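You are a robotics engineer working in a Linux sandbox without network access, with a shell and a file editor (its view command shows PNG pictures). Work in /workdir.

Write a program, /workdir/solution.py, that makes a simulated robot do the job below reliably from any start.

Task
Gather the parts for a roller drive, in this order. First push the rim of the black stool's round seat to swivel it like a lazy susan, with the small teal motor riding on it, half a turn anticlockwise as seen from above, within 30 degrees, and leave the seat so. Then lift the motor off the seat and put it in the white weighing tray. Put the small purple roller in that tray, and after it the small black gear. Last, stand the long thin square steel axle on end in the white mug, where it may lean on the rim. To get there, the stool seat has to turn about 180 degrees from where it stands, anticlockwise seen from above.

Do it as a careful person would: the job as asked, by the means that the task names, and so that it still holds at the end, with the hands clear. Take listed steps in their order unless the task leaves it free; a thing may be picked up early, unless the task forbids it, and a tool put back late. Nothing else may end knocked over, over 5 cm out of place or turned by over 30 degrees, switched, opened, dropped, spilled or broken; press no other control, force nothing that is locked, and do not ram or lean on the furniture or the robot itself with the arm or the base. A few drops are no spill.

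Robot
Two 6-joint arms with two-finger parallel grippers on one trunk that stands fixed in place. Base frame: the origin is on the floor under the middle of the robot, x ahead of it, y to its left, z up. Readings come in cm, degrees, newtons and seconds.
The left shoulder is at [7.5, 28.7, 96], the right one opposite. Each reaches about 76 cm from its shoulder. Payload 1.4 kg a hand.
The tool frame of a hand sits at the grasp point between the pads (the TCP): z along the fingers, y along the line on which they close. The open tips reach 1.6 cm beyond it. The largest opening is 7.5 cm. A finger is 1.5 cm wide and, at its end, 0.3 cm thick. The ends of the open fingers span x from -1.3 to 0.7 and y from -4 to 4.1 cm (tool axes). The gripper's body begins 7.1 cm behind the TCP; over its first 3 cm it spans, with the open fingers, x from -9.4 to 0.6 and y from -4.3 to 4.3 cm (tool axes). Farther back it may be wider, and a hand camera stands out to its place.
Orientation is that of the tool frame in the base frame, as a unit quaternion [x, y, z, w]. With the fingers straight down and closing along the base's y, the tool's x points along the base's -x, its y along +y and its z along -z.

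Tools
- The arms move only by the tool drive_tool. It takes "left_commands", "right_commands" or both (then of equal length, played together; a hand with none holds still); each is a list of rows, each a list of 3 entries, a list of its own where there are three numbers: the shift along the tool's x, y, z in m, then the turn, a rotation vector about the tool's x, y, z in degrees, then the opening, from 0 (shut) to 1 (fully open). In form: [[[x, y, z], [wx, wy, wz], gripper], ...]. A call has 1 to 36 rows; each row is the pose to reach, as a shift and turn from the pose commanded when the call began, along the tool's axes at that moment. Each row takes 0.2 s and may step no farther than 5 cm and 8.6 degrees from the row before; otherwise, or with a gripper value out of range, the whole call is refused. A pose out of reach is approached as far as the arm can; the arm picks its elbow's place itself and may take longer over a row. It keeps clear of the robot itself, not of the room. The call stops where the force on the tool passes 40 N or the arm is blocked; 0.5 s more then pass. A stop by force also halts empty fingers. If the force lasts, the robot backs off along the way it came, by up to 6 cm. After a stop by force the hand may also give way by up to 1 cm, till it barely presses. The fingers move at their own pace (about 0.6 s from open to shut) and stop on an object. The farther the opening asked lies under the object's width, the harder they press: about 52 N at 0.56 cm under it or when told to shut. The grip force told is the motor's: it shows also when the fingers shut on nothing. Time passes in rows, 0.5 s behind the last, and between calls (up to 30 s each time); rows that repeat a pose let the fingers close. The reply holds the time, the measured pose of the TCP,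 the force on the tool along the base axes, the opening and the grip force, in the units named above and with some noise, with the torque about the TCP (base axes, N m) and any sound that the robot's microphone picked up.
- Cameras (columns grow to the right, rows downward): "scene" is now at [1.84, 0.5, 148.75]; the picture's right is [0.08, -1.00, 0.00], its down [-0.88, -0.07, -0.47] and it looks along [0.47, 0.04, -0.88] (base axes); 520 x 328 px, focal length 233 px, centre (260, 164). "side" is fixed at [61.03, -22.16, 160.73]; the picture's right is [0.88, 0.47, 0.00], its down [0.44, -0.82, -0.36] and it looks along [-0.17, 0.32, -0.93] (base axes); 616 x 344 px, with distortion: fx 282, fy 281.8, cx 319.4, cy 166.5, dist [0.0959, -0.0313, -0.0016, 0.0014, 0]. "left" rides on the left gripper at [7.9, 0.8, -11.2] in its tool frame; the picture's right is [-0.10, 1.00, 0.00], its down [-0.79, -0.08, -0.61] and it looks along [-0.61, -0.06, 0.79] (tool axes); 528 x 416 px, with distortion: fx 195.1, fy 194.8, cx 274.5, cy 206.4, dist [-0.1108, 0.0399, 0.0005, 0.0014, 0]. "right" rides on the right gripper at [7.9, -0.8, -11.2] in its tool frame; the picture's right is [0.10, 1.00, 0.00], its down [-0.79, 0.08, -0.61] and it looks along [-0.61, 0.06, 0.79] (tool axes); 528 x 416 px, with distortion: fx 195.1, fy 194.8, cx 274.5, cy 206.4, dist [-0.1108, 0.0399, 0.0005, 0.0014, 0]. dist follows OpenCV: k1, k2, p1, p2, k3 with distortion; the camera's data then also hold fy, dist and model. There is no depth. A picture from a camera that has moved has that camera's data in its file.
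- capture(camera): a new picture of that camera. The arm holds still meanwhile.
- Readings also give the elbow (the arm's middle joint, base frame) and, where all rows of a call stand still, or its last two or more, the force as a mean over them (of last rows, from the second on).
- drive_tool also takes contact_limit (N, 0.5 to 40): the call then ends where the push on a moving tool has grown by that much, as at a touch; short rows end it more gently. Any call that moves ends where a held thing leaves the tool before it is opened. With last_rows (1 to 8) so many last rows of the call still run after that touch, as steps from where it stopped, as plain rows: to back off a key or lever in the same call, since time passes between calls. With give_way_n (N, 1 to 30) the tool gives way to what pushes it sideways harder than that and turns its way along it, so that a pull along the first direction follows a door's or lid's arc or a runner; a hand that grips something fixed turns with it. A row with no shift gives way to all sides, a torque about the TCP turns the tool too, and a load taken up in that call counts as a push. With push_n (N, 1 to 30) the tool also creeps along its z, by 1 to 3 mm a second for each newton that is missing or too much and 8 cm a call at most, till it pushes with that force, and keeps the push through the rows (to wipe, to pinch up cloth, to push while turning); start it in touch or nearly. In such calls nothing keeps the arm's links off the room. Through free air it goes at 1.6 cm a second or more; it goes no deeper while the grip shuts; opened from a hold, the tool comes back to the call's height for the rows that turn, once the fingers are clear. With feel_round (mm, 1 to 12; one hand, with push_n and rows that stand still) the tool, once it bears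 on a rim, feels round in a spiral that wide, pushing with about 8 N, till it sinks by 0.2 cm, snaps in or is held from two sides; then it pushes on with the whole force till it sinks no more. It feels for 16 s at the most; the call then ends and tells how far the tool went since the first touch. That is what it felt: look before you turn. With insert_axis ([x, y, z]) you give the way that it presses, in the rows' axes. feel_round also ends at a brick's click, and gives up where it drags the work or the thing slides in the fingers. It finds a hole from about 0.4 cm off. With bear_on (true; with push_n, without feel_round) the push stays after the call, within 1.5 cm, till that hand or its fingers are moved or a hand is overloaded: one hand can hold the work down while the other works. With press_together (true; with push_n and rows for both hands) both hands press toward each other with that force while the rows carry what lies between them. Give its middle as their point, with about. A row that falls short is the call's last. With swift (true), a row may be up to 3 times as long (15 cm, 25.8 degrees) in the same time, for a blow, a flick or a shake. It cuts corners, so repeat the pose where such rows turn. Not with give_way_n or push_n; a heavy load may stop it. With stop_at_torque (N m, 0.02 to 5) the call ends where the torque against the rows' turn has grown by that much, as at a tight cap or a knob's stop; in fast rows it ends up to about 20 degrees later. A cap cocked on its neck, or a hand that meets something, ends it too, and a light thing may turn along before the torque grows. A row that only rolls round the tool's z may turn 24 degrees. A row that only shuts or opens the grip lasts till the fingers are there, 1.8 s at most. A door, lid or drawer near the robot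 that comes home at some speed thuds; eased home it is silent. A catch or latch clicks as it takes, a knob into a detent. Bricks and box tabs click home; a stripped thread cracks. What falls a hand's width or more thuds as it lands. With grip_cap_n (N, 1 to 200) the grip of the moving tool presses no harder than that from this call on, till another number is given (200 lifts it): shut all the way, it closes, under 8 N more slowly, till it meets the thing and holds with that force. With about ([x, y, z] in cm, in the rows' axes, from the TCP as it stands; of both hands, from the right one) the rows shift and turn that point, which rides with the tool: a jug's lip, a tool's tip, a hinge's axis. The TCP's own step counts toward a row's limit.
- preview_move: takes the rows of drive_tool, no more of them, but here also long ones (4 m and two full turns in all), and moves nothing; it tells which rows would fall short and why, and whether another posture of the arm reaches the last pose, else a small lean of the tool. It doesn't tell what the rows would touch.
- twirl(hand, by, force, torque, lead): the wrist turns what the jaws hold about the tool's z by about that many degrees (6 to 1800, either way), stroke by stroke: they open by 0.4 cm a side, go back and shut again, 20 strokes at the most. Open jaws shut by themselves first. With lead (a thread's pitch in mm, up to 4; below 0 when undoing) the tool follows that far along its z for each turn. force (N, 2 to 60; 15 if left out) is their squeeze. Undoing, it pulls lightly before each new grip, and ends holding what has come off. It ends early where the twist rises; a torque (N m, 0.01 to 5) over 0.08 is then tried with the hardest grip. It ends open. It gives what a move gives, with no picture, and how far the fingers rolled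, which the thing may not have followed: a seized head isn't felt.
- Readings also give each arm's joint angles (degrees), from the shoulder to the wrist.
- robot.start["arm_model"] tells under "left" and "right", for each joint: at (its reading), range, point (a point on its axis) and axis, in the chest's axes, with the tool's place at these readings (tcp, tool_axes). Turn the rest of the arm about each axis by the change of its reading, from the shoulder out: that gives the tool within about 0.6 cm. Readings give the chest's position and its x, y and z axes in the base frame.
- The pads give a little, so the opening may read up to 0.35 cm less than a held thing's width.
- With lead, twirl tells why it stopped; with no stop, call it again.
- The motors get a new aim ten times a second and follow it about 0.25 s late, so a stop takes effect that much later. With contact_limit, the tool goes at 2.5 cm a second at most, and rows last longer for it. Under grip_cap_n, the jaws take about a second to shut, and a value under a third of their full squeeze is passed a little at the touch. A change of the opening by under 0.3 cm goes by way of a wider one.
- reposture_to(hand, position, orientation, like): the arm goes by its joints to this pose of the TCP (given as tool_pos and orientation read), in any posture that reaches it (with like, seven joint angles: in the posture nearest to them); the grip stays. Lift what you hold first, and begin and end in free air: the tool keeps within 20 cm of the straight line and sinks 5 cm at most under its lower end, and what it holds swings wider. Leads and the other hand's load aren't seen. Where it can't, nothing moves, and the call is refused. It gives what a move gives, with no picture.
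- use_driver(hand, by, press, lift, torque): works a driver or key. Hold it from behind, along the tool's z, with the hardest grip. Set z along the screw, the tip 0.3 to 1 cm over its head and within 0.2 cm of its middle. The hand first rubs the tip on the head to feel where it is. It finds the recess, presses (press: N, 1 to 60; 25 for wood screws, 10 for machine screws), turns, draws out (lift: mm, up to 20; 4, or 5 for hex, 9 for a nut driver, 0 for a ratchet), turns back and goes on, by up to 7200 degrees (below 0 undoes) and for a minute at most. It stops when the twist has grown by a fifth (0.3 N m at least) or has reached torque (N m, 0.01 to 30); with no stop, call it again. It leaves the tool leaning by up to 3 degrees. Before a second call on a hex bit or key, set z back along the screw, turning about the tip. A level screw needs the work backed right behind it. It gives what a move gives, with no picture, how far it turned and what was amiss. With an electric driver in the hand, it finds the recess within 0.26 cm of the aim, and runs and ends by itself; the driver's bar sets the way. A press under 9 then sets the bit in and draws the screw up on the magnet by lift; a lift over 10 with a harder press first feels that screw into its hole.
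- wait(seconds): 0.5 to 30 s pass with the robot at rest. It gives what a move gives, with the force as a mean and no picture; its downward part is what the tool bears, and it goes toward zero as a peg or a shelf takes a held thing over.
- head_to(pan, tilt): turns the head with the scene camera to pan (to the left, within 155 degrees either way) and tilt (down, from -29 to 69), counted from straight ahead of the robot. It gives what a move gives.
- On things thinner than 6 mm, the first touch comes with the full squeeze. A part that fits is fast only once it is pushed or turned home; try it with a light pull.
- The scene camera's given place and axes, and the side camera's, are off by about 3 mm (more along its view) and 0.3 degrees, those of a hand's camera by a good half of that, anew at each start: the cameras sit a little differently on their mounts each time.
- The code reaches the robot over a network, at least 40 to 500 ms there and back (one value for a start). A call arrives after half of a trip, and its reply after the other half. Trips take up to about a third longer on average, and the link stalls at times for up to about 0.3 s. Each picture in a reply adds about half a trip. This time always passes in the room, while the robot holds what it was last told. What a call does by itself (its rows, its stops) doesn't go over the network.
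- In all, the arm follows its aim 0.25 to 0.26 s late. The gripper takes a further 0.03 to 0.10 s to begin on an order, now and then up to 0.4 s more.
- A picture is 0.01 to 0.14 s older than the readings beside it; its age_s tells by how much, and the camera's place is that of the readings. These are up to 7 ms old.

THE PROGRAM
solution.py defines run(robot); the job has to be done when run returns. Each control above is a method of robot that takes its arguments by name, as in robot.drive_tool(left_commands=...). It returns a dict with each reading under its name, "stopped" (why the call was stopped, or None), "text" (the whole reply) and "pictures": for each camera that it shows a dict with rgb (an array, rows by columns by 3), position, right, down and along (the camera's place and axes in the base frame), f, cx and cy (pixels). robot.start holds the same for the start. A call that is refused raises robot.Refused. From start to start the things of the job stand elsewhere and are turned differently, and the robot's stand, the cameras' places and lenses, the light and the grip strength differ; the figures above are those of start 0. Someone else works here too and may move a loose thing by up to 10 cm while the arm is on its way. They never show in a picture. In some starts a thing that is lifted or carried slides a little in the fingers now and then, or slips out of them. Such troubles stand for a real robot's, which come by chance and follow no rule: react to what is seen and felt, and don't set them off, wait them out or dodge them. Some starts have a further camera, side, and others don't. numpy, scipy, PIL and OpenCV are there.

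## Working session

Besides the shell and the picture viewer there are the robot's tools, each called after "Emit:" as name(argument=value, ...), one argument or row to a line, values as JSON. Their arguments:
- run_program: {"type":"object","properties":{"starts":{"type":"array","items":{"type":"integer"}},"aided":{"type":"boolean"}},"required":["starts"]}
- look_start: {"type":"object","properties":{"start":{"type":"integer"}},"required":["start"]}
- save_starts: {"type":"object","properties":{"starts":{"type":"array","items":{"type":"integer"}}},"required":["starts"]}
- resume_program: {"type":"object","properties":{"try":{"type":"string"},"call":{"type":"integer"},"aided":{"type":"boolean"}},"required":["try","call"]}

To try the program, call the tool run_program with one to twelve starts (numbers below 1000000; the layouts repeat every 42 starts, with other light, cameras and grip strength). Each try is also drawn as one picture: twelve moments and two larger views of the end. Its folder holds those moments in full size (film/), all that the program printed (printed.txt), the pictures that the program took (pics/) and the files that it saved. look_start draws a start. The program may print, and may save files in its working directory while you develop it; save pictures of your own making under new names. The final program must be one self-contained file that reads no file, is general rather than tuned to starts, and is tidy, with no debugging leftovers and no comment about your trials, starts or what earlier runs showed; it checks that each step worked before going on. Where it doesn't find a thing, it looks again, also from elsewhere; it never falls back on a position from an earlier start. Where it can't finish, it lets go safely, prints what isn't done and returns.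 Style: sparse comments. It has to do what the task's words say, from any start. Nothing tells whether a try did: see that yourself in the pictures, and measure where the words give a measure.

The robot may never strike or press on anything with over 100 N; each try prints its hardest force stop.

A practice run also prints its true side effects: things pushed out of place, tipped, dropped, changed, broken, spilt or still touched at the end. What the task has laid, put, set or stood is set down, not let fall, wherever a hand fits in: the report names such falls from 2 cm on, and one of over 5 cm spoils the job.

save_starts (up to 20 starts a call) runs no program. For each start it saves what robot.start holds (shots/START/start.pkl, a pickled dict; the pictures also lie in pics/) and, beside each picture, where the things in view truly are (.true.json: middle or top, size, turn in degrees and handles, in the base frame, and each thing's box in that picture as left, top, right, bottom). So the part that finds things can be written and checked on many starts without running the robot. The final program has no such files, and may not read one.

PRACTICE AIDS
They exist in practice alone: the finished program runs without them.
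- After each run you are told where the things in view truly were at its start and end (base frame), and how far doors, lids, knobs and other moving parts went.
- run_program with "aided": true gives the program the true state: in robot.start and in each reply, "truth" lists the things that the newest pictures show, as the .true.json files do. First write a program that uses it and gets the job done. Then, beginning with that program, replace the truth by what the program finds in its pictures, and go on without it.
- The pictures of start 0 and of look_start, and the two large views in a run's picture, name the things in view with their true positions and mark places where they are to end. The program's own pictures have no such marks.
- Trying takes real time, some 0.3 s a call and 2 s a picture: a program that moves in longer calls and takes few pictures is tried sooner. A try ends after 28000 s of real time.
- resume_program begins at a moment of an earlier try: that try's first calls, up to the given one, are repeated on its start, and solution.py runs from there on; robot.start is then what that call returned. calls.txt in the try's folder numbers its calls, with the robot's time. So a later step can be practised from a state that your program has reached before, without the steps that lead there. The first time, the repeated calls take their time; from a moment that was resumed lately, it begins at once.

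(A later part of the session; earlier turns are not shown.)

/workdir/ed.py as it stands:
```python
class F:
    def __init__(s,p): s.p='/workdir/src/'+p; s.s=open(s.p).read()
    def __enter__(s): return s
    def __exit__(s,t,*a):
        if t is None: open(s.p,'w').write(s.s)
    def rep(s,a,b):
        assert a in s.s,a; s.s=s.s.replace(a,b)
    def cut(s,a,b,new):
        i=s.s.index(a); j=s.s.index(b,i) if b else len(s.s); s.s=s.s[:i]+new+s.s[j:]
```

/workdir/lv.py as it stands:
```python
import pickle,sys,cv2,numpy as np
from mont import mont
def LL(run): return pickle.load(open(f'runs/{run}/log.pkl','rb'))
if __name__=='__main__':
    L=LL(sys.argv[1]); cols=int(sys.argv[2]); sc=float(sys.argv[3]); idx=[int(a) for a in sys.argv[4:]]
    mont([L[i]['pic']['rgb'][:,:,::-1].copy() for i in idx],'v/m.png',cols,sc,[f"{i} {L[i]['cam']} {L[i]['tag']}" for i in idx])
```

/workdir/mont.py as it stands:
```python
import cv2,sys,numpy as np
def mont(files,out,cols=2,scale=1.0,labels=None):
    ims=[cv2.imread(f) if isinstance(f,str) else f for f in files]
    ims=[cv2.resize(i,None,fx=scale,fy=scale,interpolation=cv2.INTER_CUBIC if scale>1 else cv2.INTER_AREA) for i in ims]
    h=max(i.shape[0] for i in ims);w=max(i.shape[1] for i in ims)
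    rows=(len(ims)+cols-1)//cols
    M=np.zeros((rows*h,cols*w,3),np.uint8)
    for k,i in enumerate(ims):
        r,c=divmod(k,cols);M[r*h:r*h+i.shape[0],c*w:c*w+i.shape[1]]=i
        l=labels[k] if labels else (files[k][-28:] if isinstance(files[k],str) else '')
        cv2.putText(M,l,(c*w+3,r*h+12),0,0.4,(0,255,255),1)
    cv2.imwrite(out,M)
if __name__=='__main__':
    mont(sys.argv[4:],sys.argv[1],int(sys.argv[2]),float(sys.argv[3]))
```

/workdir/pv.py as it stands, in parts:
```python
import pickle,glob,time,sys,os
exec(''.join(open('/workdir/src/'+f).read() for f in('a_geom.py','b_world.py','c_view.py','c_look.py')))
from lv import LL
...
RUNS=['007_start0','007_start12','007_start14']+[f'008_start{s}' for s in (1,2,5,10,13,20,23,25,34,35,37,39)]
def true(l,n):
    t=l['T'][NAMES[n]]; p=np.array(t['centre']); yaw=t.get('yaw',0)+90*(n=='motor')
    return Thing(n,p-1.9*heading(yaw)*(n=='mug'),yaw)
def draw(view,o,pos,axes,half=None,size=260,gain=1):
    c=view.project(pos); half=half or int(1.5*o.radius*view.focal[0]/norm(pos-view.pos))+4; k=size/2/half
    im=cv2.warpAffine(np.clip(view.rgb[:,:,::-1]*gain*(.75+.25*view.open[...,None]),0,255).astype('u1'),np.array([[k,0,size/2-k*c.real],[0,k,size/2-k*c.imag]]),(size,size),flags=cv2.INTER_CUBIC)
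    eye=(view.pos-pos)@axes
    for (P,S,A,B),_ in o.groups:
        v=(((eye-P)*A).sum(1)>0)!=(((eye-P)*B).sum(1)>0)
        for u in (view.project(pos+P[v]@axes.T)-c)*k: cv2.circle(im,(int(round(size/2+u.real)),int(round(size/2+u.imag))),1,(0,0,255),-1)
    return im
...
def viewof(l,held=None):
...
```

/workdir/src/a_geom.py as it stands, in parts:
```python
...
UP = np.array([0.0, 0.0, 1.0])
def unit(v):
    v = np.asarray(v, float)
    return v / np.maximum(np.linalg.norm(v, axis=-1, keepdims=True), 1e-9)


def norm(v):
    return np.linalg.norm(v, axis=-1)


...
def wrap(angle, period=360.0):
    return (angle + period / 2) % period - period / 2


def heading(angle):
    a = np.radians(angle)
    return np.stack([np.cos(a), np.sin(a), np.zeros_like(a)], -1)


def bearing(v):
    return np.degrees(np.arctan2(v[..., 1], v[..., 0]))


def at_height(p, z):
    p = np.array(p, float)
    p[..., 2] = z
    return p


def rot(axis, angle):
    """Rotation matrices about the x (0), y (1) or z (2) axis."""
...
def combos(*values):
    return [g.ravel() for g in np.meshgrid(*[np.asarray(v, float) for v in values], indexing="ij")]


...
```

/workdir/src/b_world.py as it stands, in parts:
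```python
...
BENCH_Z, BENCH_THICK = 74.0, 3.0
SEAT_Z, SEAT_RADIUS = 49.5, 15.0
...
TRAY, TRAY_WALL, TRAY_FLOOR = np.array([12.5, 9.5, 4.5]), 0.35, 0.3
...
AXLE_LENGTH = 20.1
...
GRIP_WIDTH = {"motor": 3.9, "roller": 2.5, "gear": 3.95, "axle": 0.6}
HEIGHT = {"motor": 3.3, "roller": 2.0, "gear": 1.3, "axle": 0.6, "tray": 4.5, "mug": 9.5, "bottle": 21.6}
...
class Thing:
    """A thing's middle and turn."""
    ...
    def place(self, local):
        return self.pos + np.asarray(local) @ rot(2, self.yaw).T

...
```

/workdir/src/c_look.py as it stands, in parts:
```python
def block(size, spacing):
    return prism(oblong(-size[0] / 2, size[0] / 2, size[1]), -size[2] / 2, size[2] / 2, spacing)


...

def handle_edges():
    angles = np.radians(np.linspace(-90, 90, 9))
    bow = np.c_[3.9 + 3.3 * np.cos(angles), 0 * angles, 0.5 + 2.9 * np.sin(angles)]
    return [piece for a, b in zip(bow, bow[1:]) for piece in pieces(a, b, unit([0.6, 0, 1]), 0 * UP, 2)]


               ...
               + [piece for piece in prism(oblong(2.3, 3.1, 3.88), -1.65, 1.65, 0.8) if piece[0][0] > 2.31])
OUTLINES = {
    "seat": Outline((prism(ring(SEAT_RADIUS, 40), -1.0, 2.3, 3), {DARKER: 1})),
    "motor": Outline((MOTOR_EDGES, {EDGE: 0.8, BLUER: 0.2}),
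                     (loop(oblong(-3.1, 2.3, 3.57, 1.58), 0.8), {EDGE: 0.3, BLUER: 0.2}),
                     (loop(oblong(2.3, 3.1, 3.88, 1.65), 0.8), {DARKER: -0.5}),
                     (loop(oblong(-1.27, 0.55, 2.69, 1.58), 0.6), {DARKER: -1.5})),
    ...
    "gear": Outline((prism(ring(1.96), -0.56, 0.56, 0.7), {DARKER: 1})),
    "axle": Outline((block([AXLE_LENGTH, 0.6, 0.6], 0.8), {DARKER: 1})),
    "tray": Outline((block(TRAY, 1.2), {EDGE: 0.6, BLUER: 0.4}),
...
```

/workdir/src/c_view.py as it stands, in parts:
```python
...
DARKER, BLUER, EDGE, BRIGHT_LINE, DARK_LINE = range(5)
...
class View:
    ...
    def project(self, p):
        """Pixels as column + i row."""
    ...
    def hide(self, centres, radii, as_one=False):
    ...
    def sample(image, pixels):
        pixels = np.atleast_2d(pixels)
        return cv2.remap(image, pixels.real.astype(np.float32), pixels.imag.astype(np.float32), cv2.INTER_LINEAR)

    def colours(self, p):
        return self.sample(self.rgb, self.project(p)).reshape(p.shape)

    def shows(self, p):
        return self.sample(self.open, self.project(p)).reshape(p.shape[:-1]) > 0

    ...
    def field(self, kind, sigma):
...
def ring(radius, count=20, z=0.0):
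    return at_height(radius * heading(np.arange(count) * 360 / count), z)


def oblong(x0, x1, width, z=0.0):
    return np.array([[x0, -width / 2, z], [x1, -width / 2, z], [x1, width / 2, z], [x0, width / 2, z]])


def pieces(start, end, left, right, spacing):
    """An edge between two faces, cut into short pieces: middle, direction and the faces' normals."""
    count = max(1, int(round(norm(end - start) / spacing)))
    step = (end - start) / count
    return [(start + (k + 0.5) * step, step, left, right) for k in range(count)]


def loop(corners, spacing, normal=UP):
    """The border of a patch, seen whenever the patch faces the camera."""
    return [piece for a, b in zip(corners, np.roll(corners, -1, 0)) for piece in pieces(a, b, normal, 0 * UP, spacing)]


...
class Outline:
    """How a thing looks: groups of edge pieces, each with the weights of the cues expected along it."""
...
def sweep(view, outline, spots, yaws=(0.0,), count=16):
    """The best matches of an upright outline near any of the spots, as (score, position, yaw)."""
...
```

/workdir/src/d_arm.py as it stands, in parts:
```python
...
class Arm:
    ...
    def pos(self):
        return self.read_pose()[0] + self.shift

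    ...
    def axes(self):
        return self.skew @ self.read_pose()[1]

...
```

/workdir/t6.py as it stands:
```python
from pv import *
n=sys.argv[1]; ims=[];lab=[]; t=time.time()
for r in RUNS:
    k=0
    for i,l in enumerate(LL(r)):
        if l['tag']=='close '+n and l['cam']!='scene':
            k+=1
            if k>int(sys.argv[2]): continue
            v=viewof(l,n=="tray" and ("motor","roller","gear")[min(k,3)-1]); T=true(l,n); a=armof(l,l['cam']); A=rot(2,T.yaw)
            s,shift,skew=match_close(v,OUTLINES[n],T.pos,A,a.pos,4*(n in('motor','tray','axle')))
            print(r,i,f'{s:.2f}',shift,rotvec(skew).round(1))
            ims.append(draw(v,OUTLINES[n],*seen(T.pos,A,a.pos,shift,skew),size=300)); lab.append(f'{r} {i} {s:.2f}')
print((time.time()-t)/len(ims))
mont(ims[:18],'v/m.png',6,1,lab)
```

View /workdir/v/m.png

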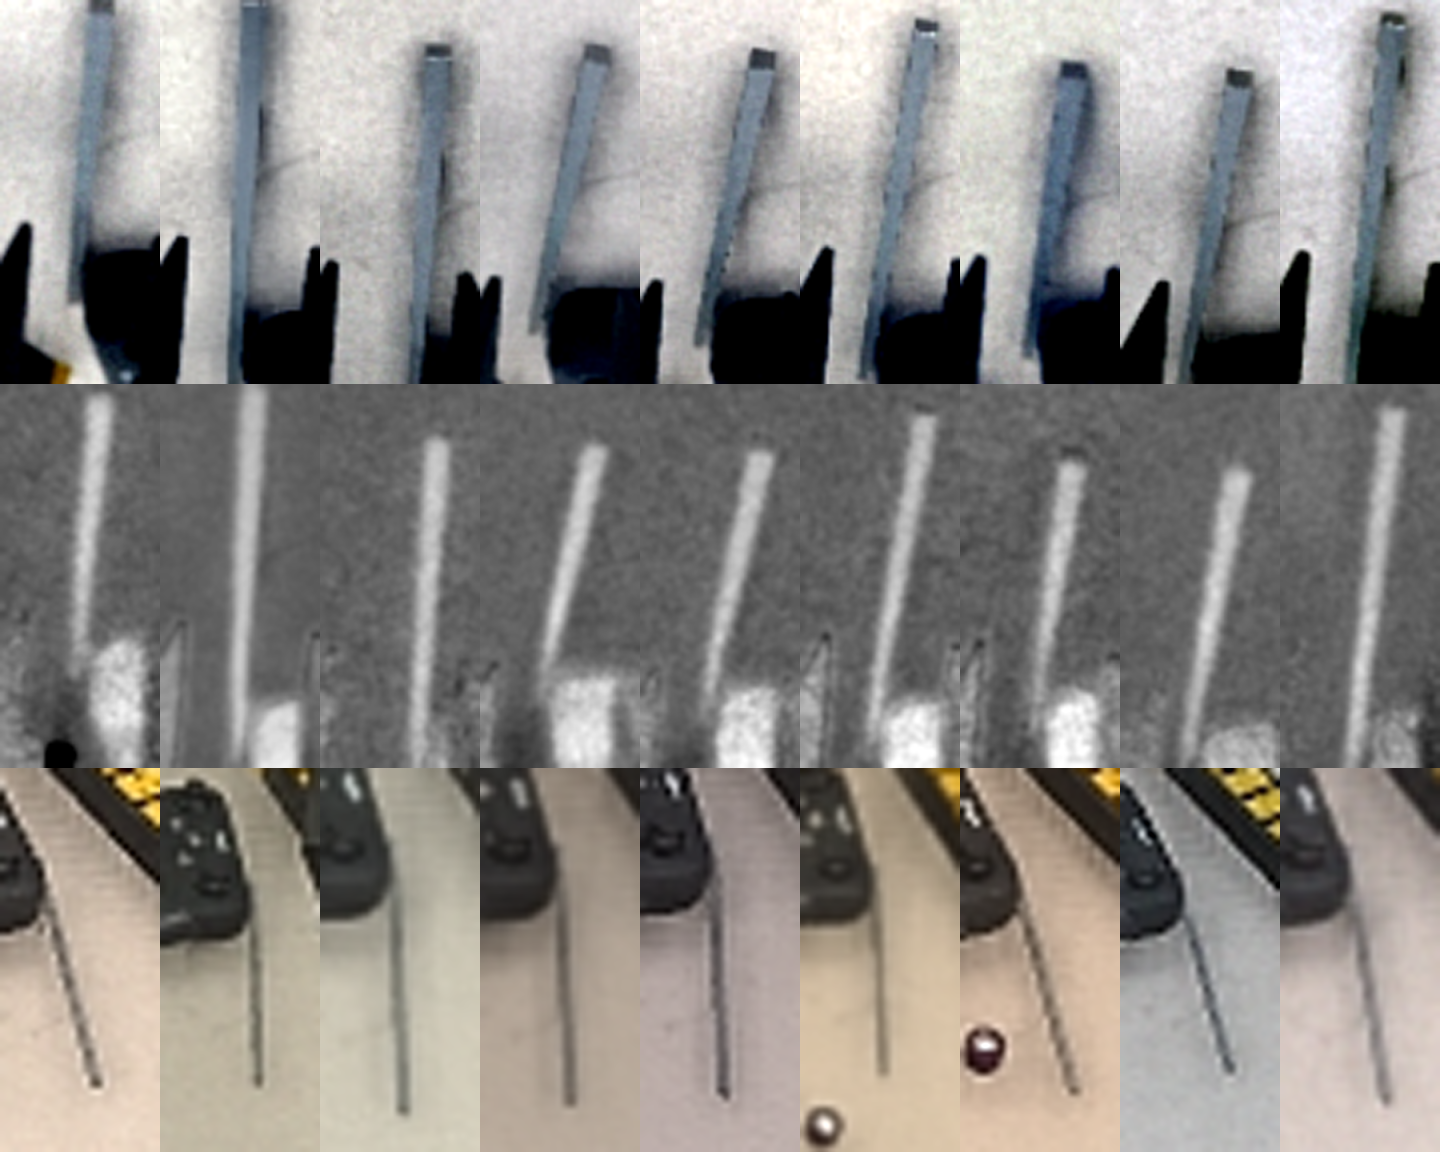

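```bash
cd /workdir && python3 - <<'E'
from ed import F
with F('c_look.py') as f:
    f.rep('''Outline((block([AXLE_LENGTH, 0.6, 0.6], 0.8), {DARKER: 1})),''','''Outline((AXLE_TOP, {BLUER: 1}), ([piece for piece in AXLE_TOP if piece[1][1]], {BLUER: 2}),
                    ([piece for piece in block([AXLE_LENGTH, 0.64, 0.64], 0.8) if piece[1][1]], {DARKER: 3})),
    "axle end": Outline((stripe(0.5, 10), {DARK_LINE: 1}), (stripe(10, 19.5), {DARK_LINE: 0.3}), (stripe(-3.5, -1), {DARK_LINE: -1.5}),
                        (loop(oblong(0, 10, 1.3), 0.7), {BLUER: 0.4}), (loop(oblong(0, 10, 0.6), 0.7)[-1:], {DARKER: 6})),''')
    f.rep('''def handle_edges''','''def stripe(x0, x1):
    return pieces(heading(0.0) * x0, heading(0.0) * x1, UP, 0 * UP, 0.7)


def handle_edges''')
    f.rep('OUTLINES = {','AXLE_TOP = loop(oblong(-AXLE_LENGTH / 2, AXLE_LENGTH / 2, 0.64, 0.32), 0.8)\nOUTLINES = {')
E
cat > t9.py <<'E'
from pv import *
ims=[]
for r in RUNS:
    l=LL(r)[0]; v=viewof(l); T=true(l,'axle'); seat=true(l,'seat').pos; by=T.yaw; t=time.time()
    x,y=combos(np.arange(5,50,.5),np.arange(-50,50,.5)); S=at_height(seat+np.c_[x,y,0*x]@rot(2,by).T,T.pos[2])
    f=v.sample(v.field(DARK_LINE,0),v.project(S.reshape(90,-1,3))); S=S[norm(f[...,:2]).ravel()>.55]
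    m=sweep(v,OUTLINES['axle end'],S,np.arange(0,360,5.)); m=[(s,p+10.05*heading(y),y) for s,p,y in m]
    good=[a for a in m if norm(a[1]-T.pos)<2.5]; bad=[a for a in m if norm(a[1]-T.pos)>=2.5]
    print(r,len(S),f'{time.time()-t:.1f}s',[(round(float(s),2),(p-T.pos)[:2],round(float(y-by))) for s,p,y in good[:1]+bad[:1]])
    M=true(l,'mug'); s,p,_=sweep(v,OUTLINES['mug'],M.pos+np.transpose(combos(np.arange(-2,2,.5),np.arange(-2,2,.5),[0])))[0]
    ims.append(draw(v,OUTLINES['handle'],p,rot(2,M.yaw),half=28,size=280))
mont(ims,'v/h.png',5)
E
export OMP_NUM_THREADS=1; python3 t9.py;python3 t6.py axle 2; grep -h -E "lifted|down " runs/008*/out.txt | sed -E 's/.*(lifted|down) ([a-z]+) w.*in tool (.*) call.*/\1 \2 \3/' | grep -v axle | paste - - - - | head -30
```

```text
007_start0 1143 1.1s [(0.56, array([-0.13,  0.1 ]), 1), (0.48, array([15.44, -5.11]), -158)]
007_start12 1012 1.1s [(0.69, array([-0.19,  1.14]), 1), (0.54, array([-6.69,  1.16]), 179)]
007_start14 799 0.9s [(0.6, array([-1.81,  0.25]), -1), (0.44, array([-6.97,  5.64]), 179)]
008_start1 1107 1.1s [(0.74, array([-0.49,  0.23]), 1), (0.58, array([-6.97,  0.24]), 179)]
008_start2 1133 1.0s [(0.71, array([-0.23,  0.11]), 1), (0.58, array([-6.46,  0.12]), 178)]
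008_start5 1058 1.0s [(0.75, array([0.05, 0.18]), -2), (0.59, array([-6.35,  0.4 ]), 178)]
008_start10 1158 1.1s [(0.58, array([0.05, 0.19]), -1), (0.49, array([17.19, -4.69]), -163)]
008_start13 1095 0.8s [(0.72, array([ 0.39, -0.12]), -2), (0.58, array([-5.67,  0.07]), 178)]
008_start20 1082 1.1s [(0.66, array([-0.64,  0.5 ]), 1), (0.5, array([-6.92,  0.51]), 178)]
008_start23 1011 1.0s [(0.71, array([-0.23,  0.31]), 1), (0.57, array([-7.24,  0.28]), 180)]
008_start25 1044 1.0s [(0.7, array([-0.06, -0.05]), -1), (0.55, array([-5.94, -0.03]), 179)]
008_start34 794 0.8s [(0.71, array([0.3, 0.2]), 0), (0.5, array([-3.63,  4.21]), 179)]
008_start35 1095 1.0s [(0.68, array([-0.65,  0.02]), 0), (0.51, array([-6.16,  0.07]), 179)]
008_start37 1086 1.0s [(0.69, array([-1.  ,  0.07]), 0), (0.51, array([-6.72,  0.21]), 178)]
008_start39 995 1.0s [(0.75, array([0.31, 0.35]), 0), (0.56, array([-3.77,  4.46]), 180)]
007_start0 32 0.87 [-0.65 -0.01  1.51] [ 0.4 -3.1 -2.1]
007_start12 31 0.81 [-0.49  0.28  1.41] [-0.7 -5.  -1.8]
007_start14 32 0.86 [ 0.23 -0.09  0.15] [ 0.4 -1.3 -2.7]
008_start1 33 0.85 [-0.27 -0.5  -0.67] [ 0.9  2.5 -4.4]
008_start2 32 0.81 [-1.07 -0.39  0.69] [ 0.8 -3.4  1.8]
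008_start5 32 0.85 [-0.64 -0.25  0.36] [-0.8 -0.3  1.4]
008_start10 32 0.84 [-0.34 -0.6   0.65] [1.1 0.2 0.9]
008_start20 35 0.79 [-0.17 -0.31 -0.32] [ 1.   0.2 -0.5]
008_start20 38 0.83 [-0.24 -0.57 -0.15] [2.4 1.  0.3]
008_start23 39 0.86 [-1.1  -0.42  0.33] [-0.6  3.7  2.1]
008_start23 42 0.85 [-0.88 -0.48 -0.25] [ 0.9 -0.3  2.1]
008_start25 32 0.89 [-0.08 -0.2  -0.09] [ 0.3 -0.8 -1.4]
008_start34 33 0.84 [-0.22  0.31  0.09] [ 0.9  0.3 -0.7]
008_start35 32 0.84 [-0.78 -0.12  1.5 ] [ 0.4 -2.8  0.2]
008_start37 31 0.86 [-0.87 -0.49 -0.3 ] [-0.7  0.5 -4.9]
008_start39 32 0.91 [0.31 0.17 0.52] [-1.7  1.2 -3.3]
008_start39 35 0.92 [ 0.16 -0.13  0.14] [-0.1 -1.4 -3.5]
0.18937022545758417
lifted motor [0.04 0.28 0.91]	down motor [ 0.42 -0.11  1.16]	lifted roller [-0.16  0.26  1.14]	down roller [0.14 0.32 0.95]
lifted gear [-0.    0.11  1.51]	down gear [ 0.46 -0.02  1.35]	lifted motor [0.07 1.24 0.97]	down motor [1.21 0.51 0.53]
lifted roller [0.19 0.76 1.59]	down roller [0.22 0.83 1.13]	lifted gear [0.32 0.53 1.54]	down gear [0.88 0.25 1.62]
lifted roller [0.69 0.72 1.64]	down roller [1.79 1.35 1.57]	lifted gear [0.14 0.54 1.93]	lifted motor [-0.03 -0.07  1.  ]
down motor [0.21 0.41 1.05]	lifted roller [0.63 0.45 1.33]	down roller [0.49 0.1  1.16]	lifted gear [ 0.48 -0.09  1.38]
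down gear [0.75 0.13 1.44]	lifted motor [-0.14  0.03  1.16]	down motor [ 0.44 -0.05  1.  ]	lifted roller [ 0.09 -0.23  1.05]
down roller [ 0.51 -0.13  0.97]	lifted gear [0.54 0.22 1.11]	down gear [ 0.95 -0.23  1.03]	lifted motor [-0.07  0.91  1.09]
down motor [0.87 0.95 0.45]	lifted roller [0.72 0.71 1.69]	down roller [0.27 0.85 1.89]	lifted gear [0.   0.46 1.97]
down gear [0.44 0.57 2.21]	lifted motor [-0.15 -0.14  1.24]	down motor [-0.01  0.11  1.14]	lifted roller [0.01 0.07 0.8 ]
down roller [0.13 0.02 0.75]	lifted gear [0.1  0.04 0.97]	down gear [ 0.17 -0.11  0.98]	lifted motor [-0.22 -0.15  1.21]
down motor [0.33 0.6  1.18]	lifted roller [0.28 0.37 0.91]	down roller [0.45 0.39 1.09]	lifted gear [-0.05 -0.17  1.33]
down gear [0.27 0.32 1.57]	lifted motor [-0.06 -0.06  1.33]	down motor [-0.09  0.44  1.02]	lifted roller [0.17 0.03 0.9 ]
down roller [-0.18  0.44  0.34]	lifted gear [ 0.42 -0.12  0.89]	down gear [0.45 0.04 0.35]	lifted motor [-0.11 -0.08  1.15]
down motor [-0.41  0.65  0.89]	lifted roller [ 0.09 -0.08  0.71]	down roller [-0.01  0.28  0.45]	lifted gear [ 0.24 -0.01  0.97]
down gear [0.1  0.14 0.48]	lifted motor [0.77 0.17 2.16]	down motor [ 0.73 -0.08  2.17]	lifted roller [0.01 0.2  0.62]
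down roller [-0.03  0.    0.43]	lifted gear [-0.38  0.23  1.4 ]	down gear [-0.39 -0.13  0.81]	lifted motor [-0.4  -0.02  1.08]
down motor [-0.29  0.01  0.95]	lifted roller [0.43 0.33 0.96]	down roller [0.29 0.42 0.82]	lifted gear [0.15 0.29 1.38]
down gear [0.23 0.09 1.36]			
```

View /workdir/v/h.png

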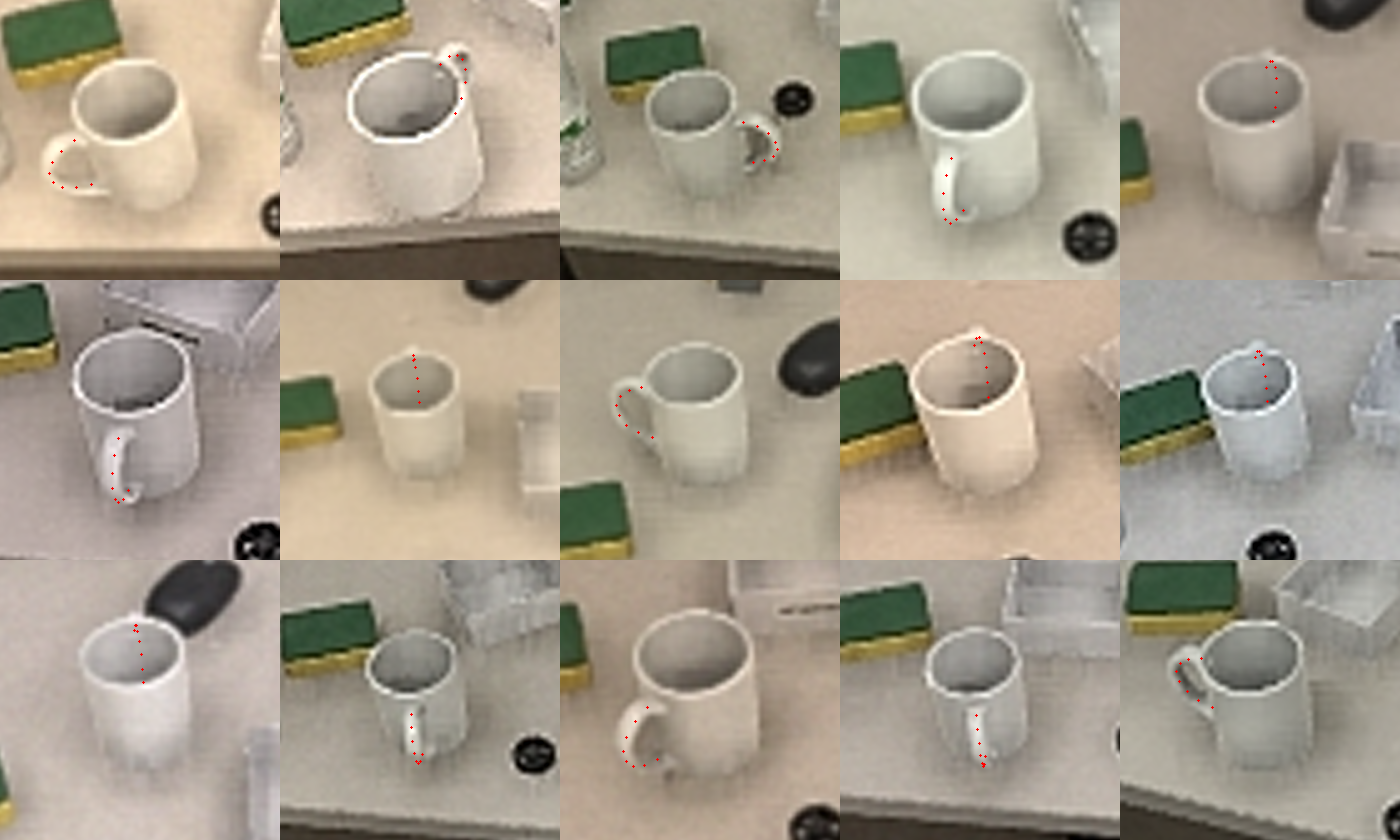

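```bash
cd /workdir && cat > src/c_spot.py <<'E'
def grid(xs, ys, z=0.0):
    return np.stack(np.broadcast_arrays(np.asarray(xs)[:, None], np.asarray(ys), z), -1)


def disc(centre, radius, step):
    steps = np.arange(-radius, radius + step, step)
    spots = grid(steps, steps).reshape(-1, 3)
    return centre + spots[norm(spots) <= radius]


def tone(view, inside, around):
    """Brightness and purpleness of some points against those around."""
    red, green, blue = view.colours(inside).mean(0) / (np.percentile(view.colours(around), 70, axis=0) + 1)
    return (red + green + blue) / 3, (red + blue) / 2 - green


def spot_seat(view):
    spots = grid(np.arange(10, 85, 1.2), np.arange(-70, 70, 1.2), SEAT_Z - 3.2).reshape(-1, 3)
    return next((pos for score, pos, _ in sweep(view, OUTLINES["seat"], spots) if score > 0.48), None)


def spot_bench(view, seat):
    """Direction of the bench and distance of its front edge, which runs somewhere near the seat."""
    def score(yaw, beyond, sigma):
        return OUTLINES["bench"].score(view, at_height(seat, BENCH_Z) + beyond[:, None] * heading(yaw), rot(2, yaw), sigma)

    yaws, beyonds = combos(np.arange(-80, 80, 1), np.arange(-12, 25, 0.7))
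    i = np.argmax(score(yaws, beyonds, 1.2))
    yaws, beyonds = combos(yaws[i] + np.arange(-1.5, 1.6, 0.15), beyonds[i] + np.arange(-1.5, 1.6, 0.1))
    scores = score(yaws, beyonds, 0)
    i = np.argmax(scores)
    return (yaws[i], seat @ heading(yaws[i]) + beyonds[i]) if scores[i] > 0.5 else None


def spot_tray(view, spots):
    for score, pos, yaw in sweep(view, OUTLINES["tray"], spots, np.arange(0, 180, 10))[:1]:
        if score > 0.4:
            return Thing("tray", pos, yaw)


def spot_mug(view, spots):
    for score, pos, _ in sweep(view, OUTLINES["mug"], spots)[:1]:
        if score > 0.52:
            behind = bearing(pos - view.pos)
            yaws = behind + np.arange(40, 321, 4)
            scores = OUTLINES["handle"].score(view, np.tile(pos, (len(yaws), 1)), rot(2, yaws))
            return Thing("mug", pos, yaws[np.argmax(scores)] if scores.max() > 0.33 else behind)


def spot_motor(view, spots):
    for score, pos, yaw in sweep(view, OUTLINES["motor"], spots, np.arange(0, 360, 20))[:1]:
        if score > 0.42:
            return Thing("motor", pos, yaw)


def spot_wheel(view, spots, name):
    radius = GRIP_WIDTH[name] / 2
    for score, pos, _ in sweep(view, OUTLINES[name], spots):
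        bright, purple = tone(view, disc(pos, 0.85 * radius, 0.25), pos + ring(radius + 2))
        if score > 0.72 and (purple > 0.035 if name == "roller" else purple < 0.025 and bright < 0.4):
            return Thing(name, pos)


def spot_axle(view, spots):
    spots = spots[norm(view.sample(view.field(DARK_LINE, 0), view.project(spots))[0, :, :2]) > 0.5]
    options = []
    for score, end, yaw in sweep(view, OUTLINES["axle end"], spots, np.arange(0, 360, 5), count=30):
        axle = Thing("axle", end + AXLE_LENGTH / 2 * heading(yaw), yaw)
        grey = view.colours(axle.place(grid(np.linspace(-9.5, 9.5, 30), [-2, 0, 2]))).mean(-1)
        bench = np.percentile(grey[:, ::2], 75)
        gaps_in_it, crowded = np.mean(grey[:, 1] > 0.9 * bench), np.mean(grey[:8, ::2] < 0.75 * bench)
        options.append((score - gaps_in_it - 0.3 * crowded, axle))
    score, axle = max(options, key=lambda option: option[0], default=(0, None))
    return axle if score > 0.4 else None


def spot_bottle(view, spots):
    """A bottle on any of the spots, known by its small yellow cap."""
    red, green, blue = np.moveaxis(view.rgb / np.median(view.colours(spots), 0), 2, 0)
    yellow = (np.minimum(red, 1.2 * green) - blue > 0.4) & (view.open > 0)
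    _, _, stats, middles = cv2.connectedComponentsWithStats(cv2.dilate(yellow.astype(np.uint8), np.ones((3, 3))))
    caps = at_height(spots, BENCH_Z + HEIGHT["bottle"] - 0.6)
    pixels = view.project(caps)
    for (_, _, width, height, _), (column, row) in zip(stats[1:], middles[1:]):
        miss = np.abs(pixels - column - 1j * row)
        cap = caps[np.argmin(miss)]
        size = (np.array([width, height]) - 2) * ((cap - view.pos) @ view.axes[:, 2]) / view.focal
        if miss.min() < 2 and 2.4 < size.min() and size.max() < 4.6:
            return Thing("bottle", at_height(cap, BENCH_Z + HEIGHT["bottle"] / 2))


SPOTTERS = {"tray": spot_tray, "mug": spot_mug, "motor": spot_motor, "axle": spot_axle, "bottle": spot_bottle,
            "roller": lambda view, spots: spot_wheel(view, spots, "roller"),
            "gear": lambda view, spots: spot_wheel(view, spots, "gear")}


E
python3 - <<'E'
from ed import F
with F('c_look.py') as f:
    f.rep('''    "motor": Outline''','''    "bench": Outline((loop(oblong(0, 1, 110), 2)[-55:], {DARKER: -1})),
    "motor": Outline''')
    f.rep('3.9 + 3.3 * np.cos(angles), 0 * angles, 0.5 + 2.9','4.2 + 3.0 * np.cos(angles), 0 * angles, 0.3 + 3.1')
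with F('c_view.py') as f:
    f.rep('''        pixels = np.atleast_2d(pixels)
''','''        pixels = np.atleast_2d(pixels)
''')
E
sed -i "s/'c_view.py','c_look.py'))/'c_view.py','c_look.py','c_spot.py'))/" pv.py
cat >> pv.py <<'E'
PLATE=np.transpose(combos([-9.6,15.6],[-41,41],[89.3]))
def headview(l):
    v=viewof(l); v.hide(np.transpose(combos(np.linspace(5,15.6,3),np.linspace(-41,41,9),[89.3])),np.full(27,.8),True); return v
def benchspots(l,n,step=.6):
    seat=true(l,'seat').pos; by=-45. if seat[1]<-15 else 0.
    return at_height(seat+grid(np.arange(5,48,step),np.arange(-45,45,step)).reshape(-1,3)@rot(2,by).T,74+HEIGHT[n]/2)
E
cat > t10.py <<'E'
from pv import *
import pv
last=[]
osw=pv.sweep
def sw(*a,**k):
    m=osw(*a,**k); last[:]=m; return m
pv.sweep=sw
def margin(p):
    g=[s for s,q,_ in last if norm(q-p)<2.5]; b=[s for s,q,_ in last if norm(q-p)>=2.5]
    return f'{max(g+[0]):.2f}/{max(b+[0]):.2f}'
for r in RUNS:
    l=LL(r)[0]; v=headview(l); t=time.time(); S=true(l,'seat').pos; by=l['T']['square axle']['yaw']
    s=spot_seat(v); o=f'{r[4:]} seat {margin(S)} {norm(s-S):.1f}'; y,e=spot_bench(v,s); o+=f' bench {y-by:.1f} {e-S@heading(by):.1f}'
    for n in SPOTTERS:
        T=true(l,n) if n!='bottle' else Thing(n,at_height(S+rot(2,by)@[12,35,0],84.8))
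        f=SPOTTERS[n](v,benchspots(l,n) if n!='motor' else disc(at_height(s,51.15),14.5,.6))
        o+=f' | {n[:3]} '+(margin(T.pos) if n not in('axle','bottle') else '')+(' NONE' if f is None else f' {norm(f.pos-T.pos):.1f}'+(f' y{wrap(f.yaw-T.yaw,180 if n=="tray" else 360):.0f}' if n in('motor','mug','tray','axle') else ''))
        if n in('roller','gear'):
            p=(f or T).pos; rr=GRIP_WIDTH[n]/2; o+=' t%.2f %.3f'%tone(v,disc(p,.85*rr,.25),p+ring(rr+2))
    print(o,f'{time.time()-t:.0f}s')
E
python3 t10.py
```

```text
start0 seat 0.83/0.37 0.1 bench -0.0 4.6 | tra 0.46/0.38 0.3 y-1 | mug 0.63/0.44 0.1 y-1 | mot 0.66/0.30 0.3 y1 | axl  0.2 y1 | bot  0.4 | rol 0.99/0.77 0.4 t0.57 0.038 | gea 1.03/0.71 0.3 t0.32 -0.002 7s
start12 seat 0.86/0.36 1.3 bench -0.5 3.0 | tra 0.44/0.40 1.0 y-0 | mug 0.68/0.42 1.1 y3 | mot 0.69/0.33 1.4 y-2 | axl  1.1 y0 | bot  0.9 | rol 1.01/0.69 1.1 t0.48 0.057 | gea 1.06/0.72 1.1 t0.22 0.000 6s
start14 seat 0.79/0.37 1.5 bench -0.0 3.8 | tra 0.35/0.38 NONE | mug 0.62/0.42 1.6 y3 | mot 0.64/0.26 1.0 y-3 | axl  1.6 y-1 | bot  1.7 | rol 0.97/0.81 NONE t0.74 0.017 | gea 1.02/0.74 1.5 t0.17 -0.005 5s
start1 seat 0.77/0.37 0.5 bench 0.1 4.1 | tra 0.38/0.38 NONE | mug 0.74/0.43 0.6 y-1 | mot 0.65/0.28 0.1 y-0 | axl  0.5 y-1 | bot  0.4 | rol 0.98/0.76 0.1 t0.57 0.045 | gea 1.01/0.72 0.3 t0.24 -0.003 7s
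start2 seat 0.61/0.39 0.2 bench -0.0 2.5 | tra 0.47/0.38 0.2 y0 | mug 0.70/0.43 0.4 y16 | mot 0.70/0.22 0.1 y3 | axl  0.2 y-1 | bot  0.4 | rol 0.97/0.80 0.3 t0.59 0.038 | gea 0.99/0.69 0.2 t0.22 0.001 7s
start5 seat 0.79/0.35 0.3 bench -0.0 2.8 | tra 0.43/0.38 0.6 y1 | mug 0.71/0.45 0.3 y2 | mot 0.73/0.27 0.5 y0 | axl  0.4 y1 | bot  0.4 | rol 0.99/0.74 0.7 t0.53 0.069 | gea 1.08/0.70 0.5 t0.21 0.003 7s
start10 seat 0.67/0.42 0.3 bench -0.0 4.8 | tra 0.40/0.38 0.5 y-0 | mug 0.75/0.43 0.3 y3 | mot 0.58/0.29 0.5 y-1 | axl  0.3 y1 | bot  0.3 | rol 0.92/0.81 NONE t0.58 0.024 | gea 0.97/0.72 0.5 t0.24 -0.004 6s
start13 seat 0.77/0.36 0.3 bench -0.6 4.8 | tra 0.49/0.39 0.7 y1 | mug 0.68/0.41 0.7 y-1 | mot 0.66/0.28 0.6 y-2 | axl  0.4 y1 | bot  0.9 | rol 0.99/0.74 0.9 t0.56 0.052 | gea 1.04/0.71 0.8 t0.23 -0.004 5s
start20 seat 0.78/0.38 0.3 bench -0.0 2.4 | tra 0.44/0.40 0.5 y1 | mug 0.71/0.43 0.5 y13 | mot 0.67/0.27 0.1 y1 | axl  0.8 y1 | bot  0.9 | rol 0.99/0.70 0.3 t0.54 0.057 | gea 1.06/0.73 0.2 t0.23 0.001 5s
start23 seat 0.79/0.39 0.4 bench -0.0 2.6 | tra 0.44/0.41 0.1 y1 | mug 0.68/0.43 0.3 y13 | mot 0.62/0.34 0.3 y-1 | axl  0.4 y1 | bot  0.4 | rol 0.98/0.86 0.3 t0.54 0.060 | gea 1.07/0.83 0.2 t0.19 0.001 5s
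start25 seat 0.82/0.34 0.0 bench -0.2 4.6 | tra 0.42/0.39 0.3 y1 | mug 0.66/0.41 0.2 y6 | mot 0.68/0.32 0.4 y1 | axl  0.1 y-1 | bot  0.4 | rol 0.92/0.74 0.5 t0.64 0.039 | gea 1.03/0.72 0.3 t0.28 0.003 6s
start34 seat 0.83/0.38 0.7 bench 0.0 5.2 | tra 0.39/0.40 NONE | mug 0.61/0.48 0.5 y1 | mot 0.62/0.25 1.0 y-1 | axl  0.4 y-1 | bot  0.9 | rol 0.99/0.77 NONE t0.45 0.030 | gea 1.08/0.75 0.9 t0.22 -0.003 5s
start35 seat 0.76/0.37 0.8 bench -0.0 4.0 | tra 0.39/0.37 NONE | mug 0.67/0.45 0.7 y-0 | mot 0.68/0.24 0.5 y-1 | axl  0.6 y1 | bot  0.4 | rol 0.98/0.77 0.2 t0.57 0.048 | gea 1.03/0.70 0.4 t0.23 0.001 5s
start37 seat 0.66/0.39 0.8 bench -0.0 4.0 | tra 0.47/0.41 0.4 y-0 | mug 0.67/0.45 0.6 y-1 | mot 0.67/0.24 0.4 y1 | axl  1.0 y1 | bot  0.6 | rol 0.98/0.81 0.2 t0.54 0.038 | gea 1.06/0.80 0.4 t0.22 0.001 5s
start39 seat 0.77/0.36 0.6 bench -0.3 2.7 | tra 0.48/0.38 0.9 y0 | mug 0.69/0.41 0.6 y-59 | mot 0.67/0.25 0.5 y2 | axl  0.4 y-0 | bot  0.4 | rol 1.01/0.76 0.8 t0.47 0.045 | gea 1.07/0.76 0.5 t0.24 -0.001 5s
```

```bash
cd /workdir && python3 - <<'E'
from ed import F
with F('c_look.py') as f:
    f.rep('''Outline((loop(oblong(0, 1, 110), 2)[-55:], {DARKER: -1})),''','''Outline((loop(oblong(0, 1, 110), 2)[-55:], {DARKER: -1}), (loop(oblong(0, 1, 110, -BENCH_THICK), 2)[-55:], {EDGE: 0.6})),
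    "far tray": Outline((block(TRAY, 1.5), {EDGE: 0.5, BLUER: 0.5}), (loop(oblong(-6.13, 6.13, 9.26, 2.25), 1.2), {BRIGHT_LINE: 1.3})),''')
with F('c_spot.py') as f:
    f.rep('''sweep(view, OUTLINES["tray"], spots, np.arange(0, 180, 10))[:1]:
        if score > 0.4:
            return Thing("tray", pos, yaw)''','''sweep(view, OUTLINES["far tray"], pale(view, spots, 3.0), np.arange(0, 180, 10))[:1]:
        if score > 0.35:
            return Thing("tray", pos, yaw)''')
    f.rep('sweep(view, OUTLINES["mug"], spots)','sweep(view, OUTLINES["mug"], pale(view, spots, 2.5))')
    f.rep('def spot_seat','''def pale(view, spots, radius):
    """The spots whose near side is mostly about as bright as the bench."""
    spots = spots[view.shows(spots)]
    if not len(spots):
        return spots
    near = spots + radius * unit((view.pos - spots) * [1, 1, 0]) - 1.5 * UP
    grey = view.colours(near[:, None] + ring(radius, 10)).mean(-1)
    return spots[np.mean(grey > 0.55 * np.percentile(grey, 65), 1) > 0.65]


def spot_seat''')
    f.cut('''    for score, pos, _ in sweep(view, OUTLINES[name], spots):''','def spot_axle','''    options = []
    for score, pos, _ in sweep(view, OUTLINES[name], spots):
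        bright, purple = tone(view, disc(pos, 0.85 * radius, 0.25), pos + ring(radius + 2))
        if (purple > 0.008 and purple + bright / 10 > 0.05) if name == "roller" else (purple < 0.02 and bright < 0.42):
            options.append((score, Thing(name, pos)))
    return best_of(options, 0.8)


''')
    f.rep('''    score, axle = max(options, key=lambda option: option[0], default=(0, None))
    return axle if score > 0.4 else None''','''    return best_of(options, 0.4)''')
    f.rep('def tone','''def best_of(options, least):
    score, thing = max(options, key=lambda option: option[0], default=(0, None))
    return thing if score > least else None


def tone''')
E
cat > t11.py <<'E'
from pv import *
for r in RUNS:
    l=LL(r)[0]; v=headview(l); T=true(l,'mug'); m=spot_mug(v,disc(T.pos,3,.6)); b=bearing(m.pos-v.pos)
    y=b+np.arange(30,331,10); s=OUTLINES['handle'].score(v,np.tile(m.pos,(len(y),1)),rot(2,y))
    print('%4d'%((T.yaw-b)%360),' '.join('%3d'%(100*x) for x in s))
print('    ',' '.join('%3d'%x for x in np.arange(30,331,10)))
E
python3 t10.py | cut -c1-100; python3 t11.py
```

```text
start0 seat 0.83/0.37 0.1 bench -0.0 4.6 | tra 0.55/0.34 0.3 y-1 | mug 0.63/0.44 0.1 y-1 | mot 0.66/
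start12 seat 0.86/0.36 1.3 bench -0.5 4.9 | tra 0.58/0.34 1.0 y-1 | mug 0.68/0.42 1.1 y3 | mot 0.69/
start14 seat 0.79/0.37 1.5 bench 0.0 3.8 | tra 0.47/0.28 1.7 y5 | mug 0.62/0.42 1.6 y3 | mot 0.64/0.
start1 seat 0.77/0.37 0.5 bench 0.1 4.1 | tra 0.50/0.28 0.6 y1 | mug 0.74/0.43 0.6 y-1 | mot 0.65/0.
start2 seat 0.61/0.39 0.2 bench -0.0 4.4 | tra 0.58/0.29 0.2 y-1 | mug 0.70/0.43 0.4 y16 | mot 0.70/
start5 seat 0.79/0.35 0.3 bench -0.0 4.7 | tra 0.55/0.31 0.6 y1 | mug 0.71/0.45 0.3 y2 | mot 0.73/0.
start10 seat 0.67/0.42 0.3 bench -0.0 4.8 | tra 0.52/0.34 0.5 y2 | mug 0.75/0.43 0.3 y3 | mot 0.58/0
start13 seat 0.77/0.36 0.3 bench -0.6 4.9 | tra 0.57/0.30 0.7 y0 | mug 0.68/0.41 0.7 y-1 | mot 0.66/
start20 seat 0.78/0.38 0.3 bench -0.0 4.4 | tra 0.55/0.31 0.3 y1 | mug 0.71/0.43 0.5 y13 | mot 0.67/
start23 seat 0.79/0.39 0.4 bench -0.0 4.5 | tra 0.49/0.31 0.2 y-1 | mug 0.68/0.43 0.3 y13 | mot 0.62
start25 seat 0.82/0.34 0.0 bench -0.2 4.6 | tra 0.52/0.32 0.3 y-0 | mug 0.66/0.41 0.2 y6 | mot 0.68/
start34 seat 0.83/0.38 0.7 bench 0.0 5.2 | tra 0.46/0.34 0.9 y-2 | mug 0.61/0.48 0.5 y1 | mot 0.62/0
start35 seat 0.76/0.37 0.8 bench -0.0 4.0 | tra 0.53/0.29 0.6 y0 | mug 0.67/0.45 0.7 y-0 | mot 0.68/
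start37 seat 0.66/0.39 0.8 bench 0.1 4.0 | tra 0.57/0.31 0.4 y-2 | mug 0.67/0.45 0.6 y-1 | mot 0.67/
start39 seat 0.77/0.36 0.6 bench -0.3 4.6 | tra 0.56/0.34 1.0 y1 | mug 0.69/0.41 0.6 y-59 | mot 0.67
 101 -11  28  -7 -14 -11  -7   7  75   6  -3  -8  -8   0   0   8  -2  -3  -2   7  -2  -2   0   0  12  -2   6   0 -13  -7  28   0
 317 -10  30  -4  -3 -13  -7  -7  10   3  15  10  -2  -2  -6  -8  -8  -5  -1  12  -1   2   5  10   3  -3   2   2  -9  -8  32   1
 240   8  13  -6   0  -2  -5   0   2   9   0   1  -1   3  -2   2  -2   3  -4  -1  -3  -2  31  27  -6  -8 -10  -8 -18  -8  22   8
 152   0  22 -18 -11   8   6  -6  -6   5   2   2  -7  37   4   0  -4  17 -10   6   1   0   0   7   5   1  -3  -6  -7 -10  31   0
 344  18  -2  -5  -2   0  -1  -1  -6  -6   0   0  -3  15  -5  25   2  16  -5   0   1  17  -5  -7   0  -1   4   0 -10  -8  13  14
 158   5  11  -8  -2  -7  -1   3   1   2  16  -6   0  -8  52  -2  -5  -6   2  11   0  -1   1   0   0  -6  -5  -2  -7  -7  23   5
 357   8  33  -7  -1  10   0  -3  -6   0   1  -1  -3  13   0  -4  -4  -2  -7  10  -3  -5   1   4   4  16   6 -14 -15  -7  29  17
  72  15   5 -15   2  40   9  -6  -2   5   2  -3   0   2  -7  -3  -4  -2   7  12   0  -4   0   2  -6   0   3   0  -6  -8   6  23
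 346  12  10  -8  -5  -7  -5  -3   0   9   3  -8   2  10   0   6  -7 -15  -4   6   2   0   4   0  -5  -4   1  -6  -4 -14   9  13
 346  19  12  -7  -9  -8  -5   2   7   3   0  -8   2  10   0  -4   4  -4   0   6  -1  -2   1   0   0   1   6  -1  -6 -12  26  20
 354  18   0  -3  -4   1  -2  -7  -4   3   3  -1  -1   3  -3  16   2  -2  -5   0  -5  -5   3   4   0  -5  -3  -1  -2 -10  -4  20
 166   5  15  -8  -6   0  -9  -7  17   0  -2  -4   1   3   3  33  -8   0  -2  12  -2  -3   2   1   3  -1   0  -2  -3 -13  20   7
 128  -2  30 -10  -3  -2  -3  -3 -10  -5   9  52   0  -2   1  21  -7  20  -1   9   0  -2   1   0  13  -3  -4  -3  -3 -11  32  -5
 172  -3  22  -8  -7  -7   0   5   1  -3   0   0   0   1   0  54  -1   0   2  15  -2  -2   1   8   0  -4  -3   0  -6 -12  31   3
  58   5  24   0  17   7  -2  -4  -2  -1   6   2   0  19   1  -2  -9  -4  -1  16  -2  -1   0   9  17  -6  -6  -8 -11 -11  12  12
      30  40  50  60  70  80  90 100 110 120 130 140 150 160 170 180 190 200 210 220 230 240 250 260 270 280 290 300 310 320 330
```

```bash
cd /workdir && cat > t12.py <<'E'
from pv import *
A=[];B=[]
o=Outline((block([.1,.1,.1],1),{}))
for r in RUNS[3:]:
    F=[l for l in LL(r) if l['tag']=='foot']
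    if not F: continue
    for l,out in zip(F[:2],(A,B)):
        v=viewof(l); M=true(l,'mug'); c=M.pos+8*UP
        half=int(17*v.focal[0]/((c-v.pos)@v.axes[:,2]))
        im=draw(v,o,c,np.eye(3),half=half,size=300); out.append(im)
mont(A[:6]+B[:6]+A[6:]+[0*A[0]]+B[6:],'v/m.png',6)
E
python3 t12.py; grep -h "foot off" runs/008*/out.txt | paste - - -
```

```text
foot off [-0.03  0.58 -0.  ]	foot off [ 0.26  0.55 -0.  ]	foot off [-1.55  0.65  0.  ]
foot off [ 0.4  -1.83 -0.  ]	foot off [ 0.47 -1.11 -0.  ]	foot off [-1.52 -0.89  0.  ]
foot off [ 1.98  0.79 -0.  ]	foot off [ 0.81  0.44 -0.  ]	foot off [-0.04  0.43  0.  ]
foot off [ 2.44  1.57 -0.  ]	foot off [ 1.32  0.66 -0.  ]	foot off [-0.18  0.97  0.  ]
foot off [ 2.13 -0.66 -0.  ]	foot off [ 1.09 -0.58 -0.  ]	foot off [-0.24 -0.21  0.  ]
foot off [ 0.09  0.93 -0.  ]	foot off [ 0.28  0.59 -0.  ]	foot off [-0.81  0.59  0.  ]
foot off [-0.82 -1.35 -0.  ]	foot off [-0.09 -1.16 -0.  ]	foot off [-0.63 -0.57  0.  ]
foot off [ 0.02 -0.4  -0.  ]	foot off [-0.59 -0.48 -0.  ]	foot off [-2.   -0.23  0.  ]
foot off [-0.46 -0.45 -0.  ]	foot off [-0.2  -0.34 -0.  ]	foot off [-1.79 -0.13  0.  ]
foot off [ 1.75  0.89 -0.  ]	foot off [ 0.87  0.01 -0.  ]	foot off [-1.37 -0.11  0.  ]
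foot off [ 0.54  0.47 -0.  ]	foot off [-0.07 -0.05 -0.  ]	foot off [-1.79 -0.14  0.  ]
```

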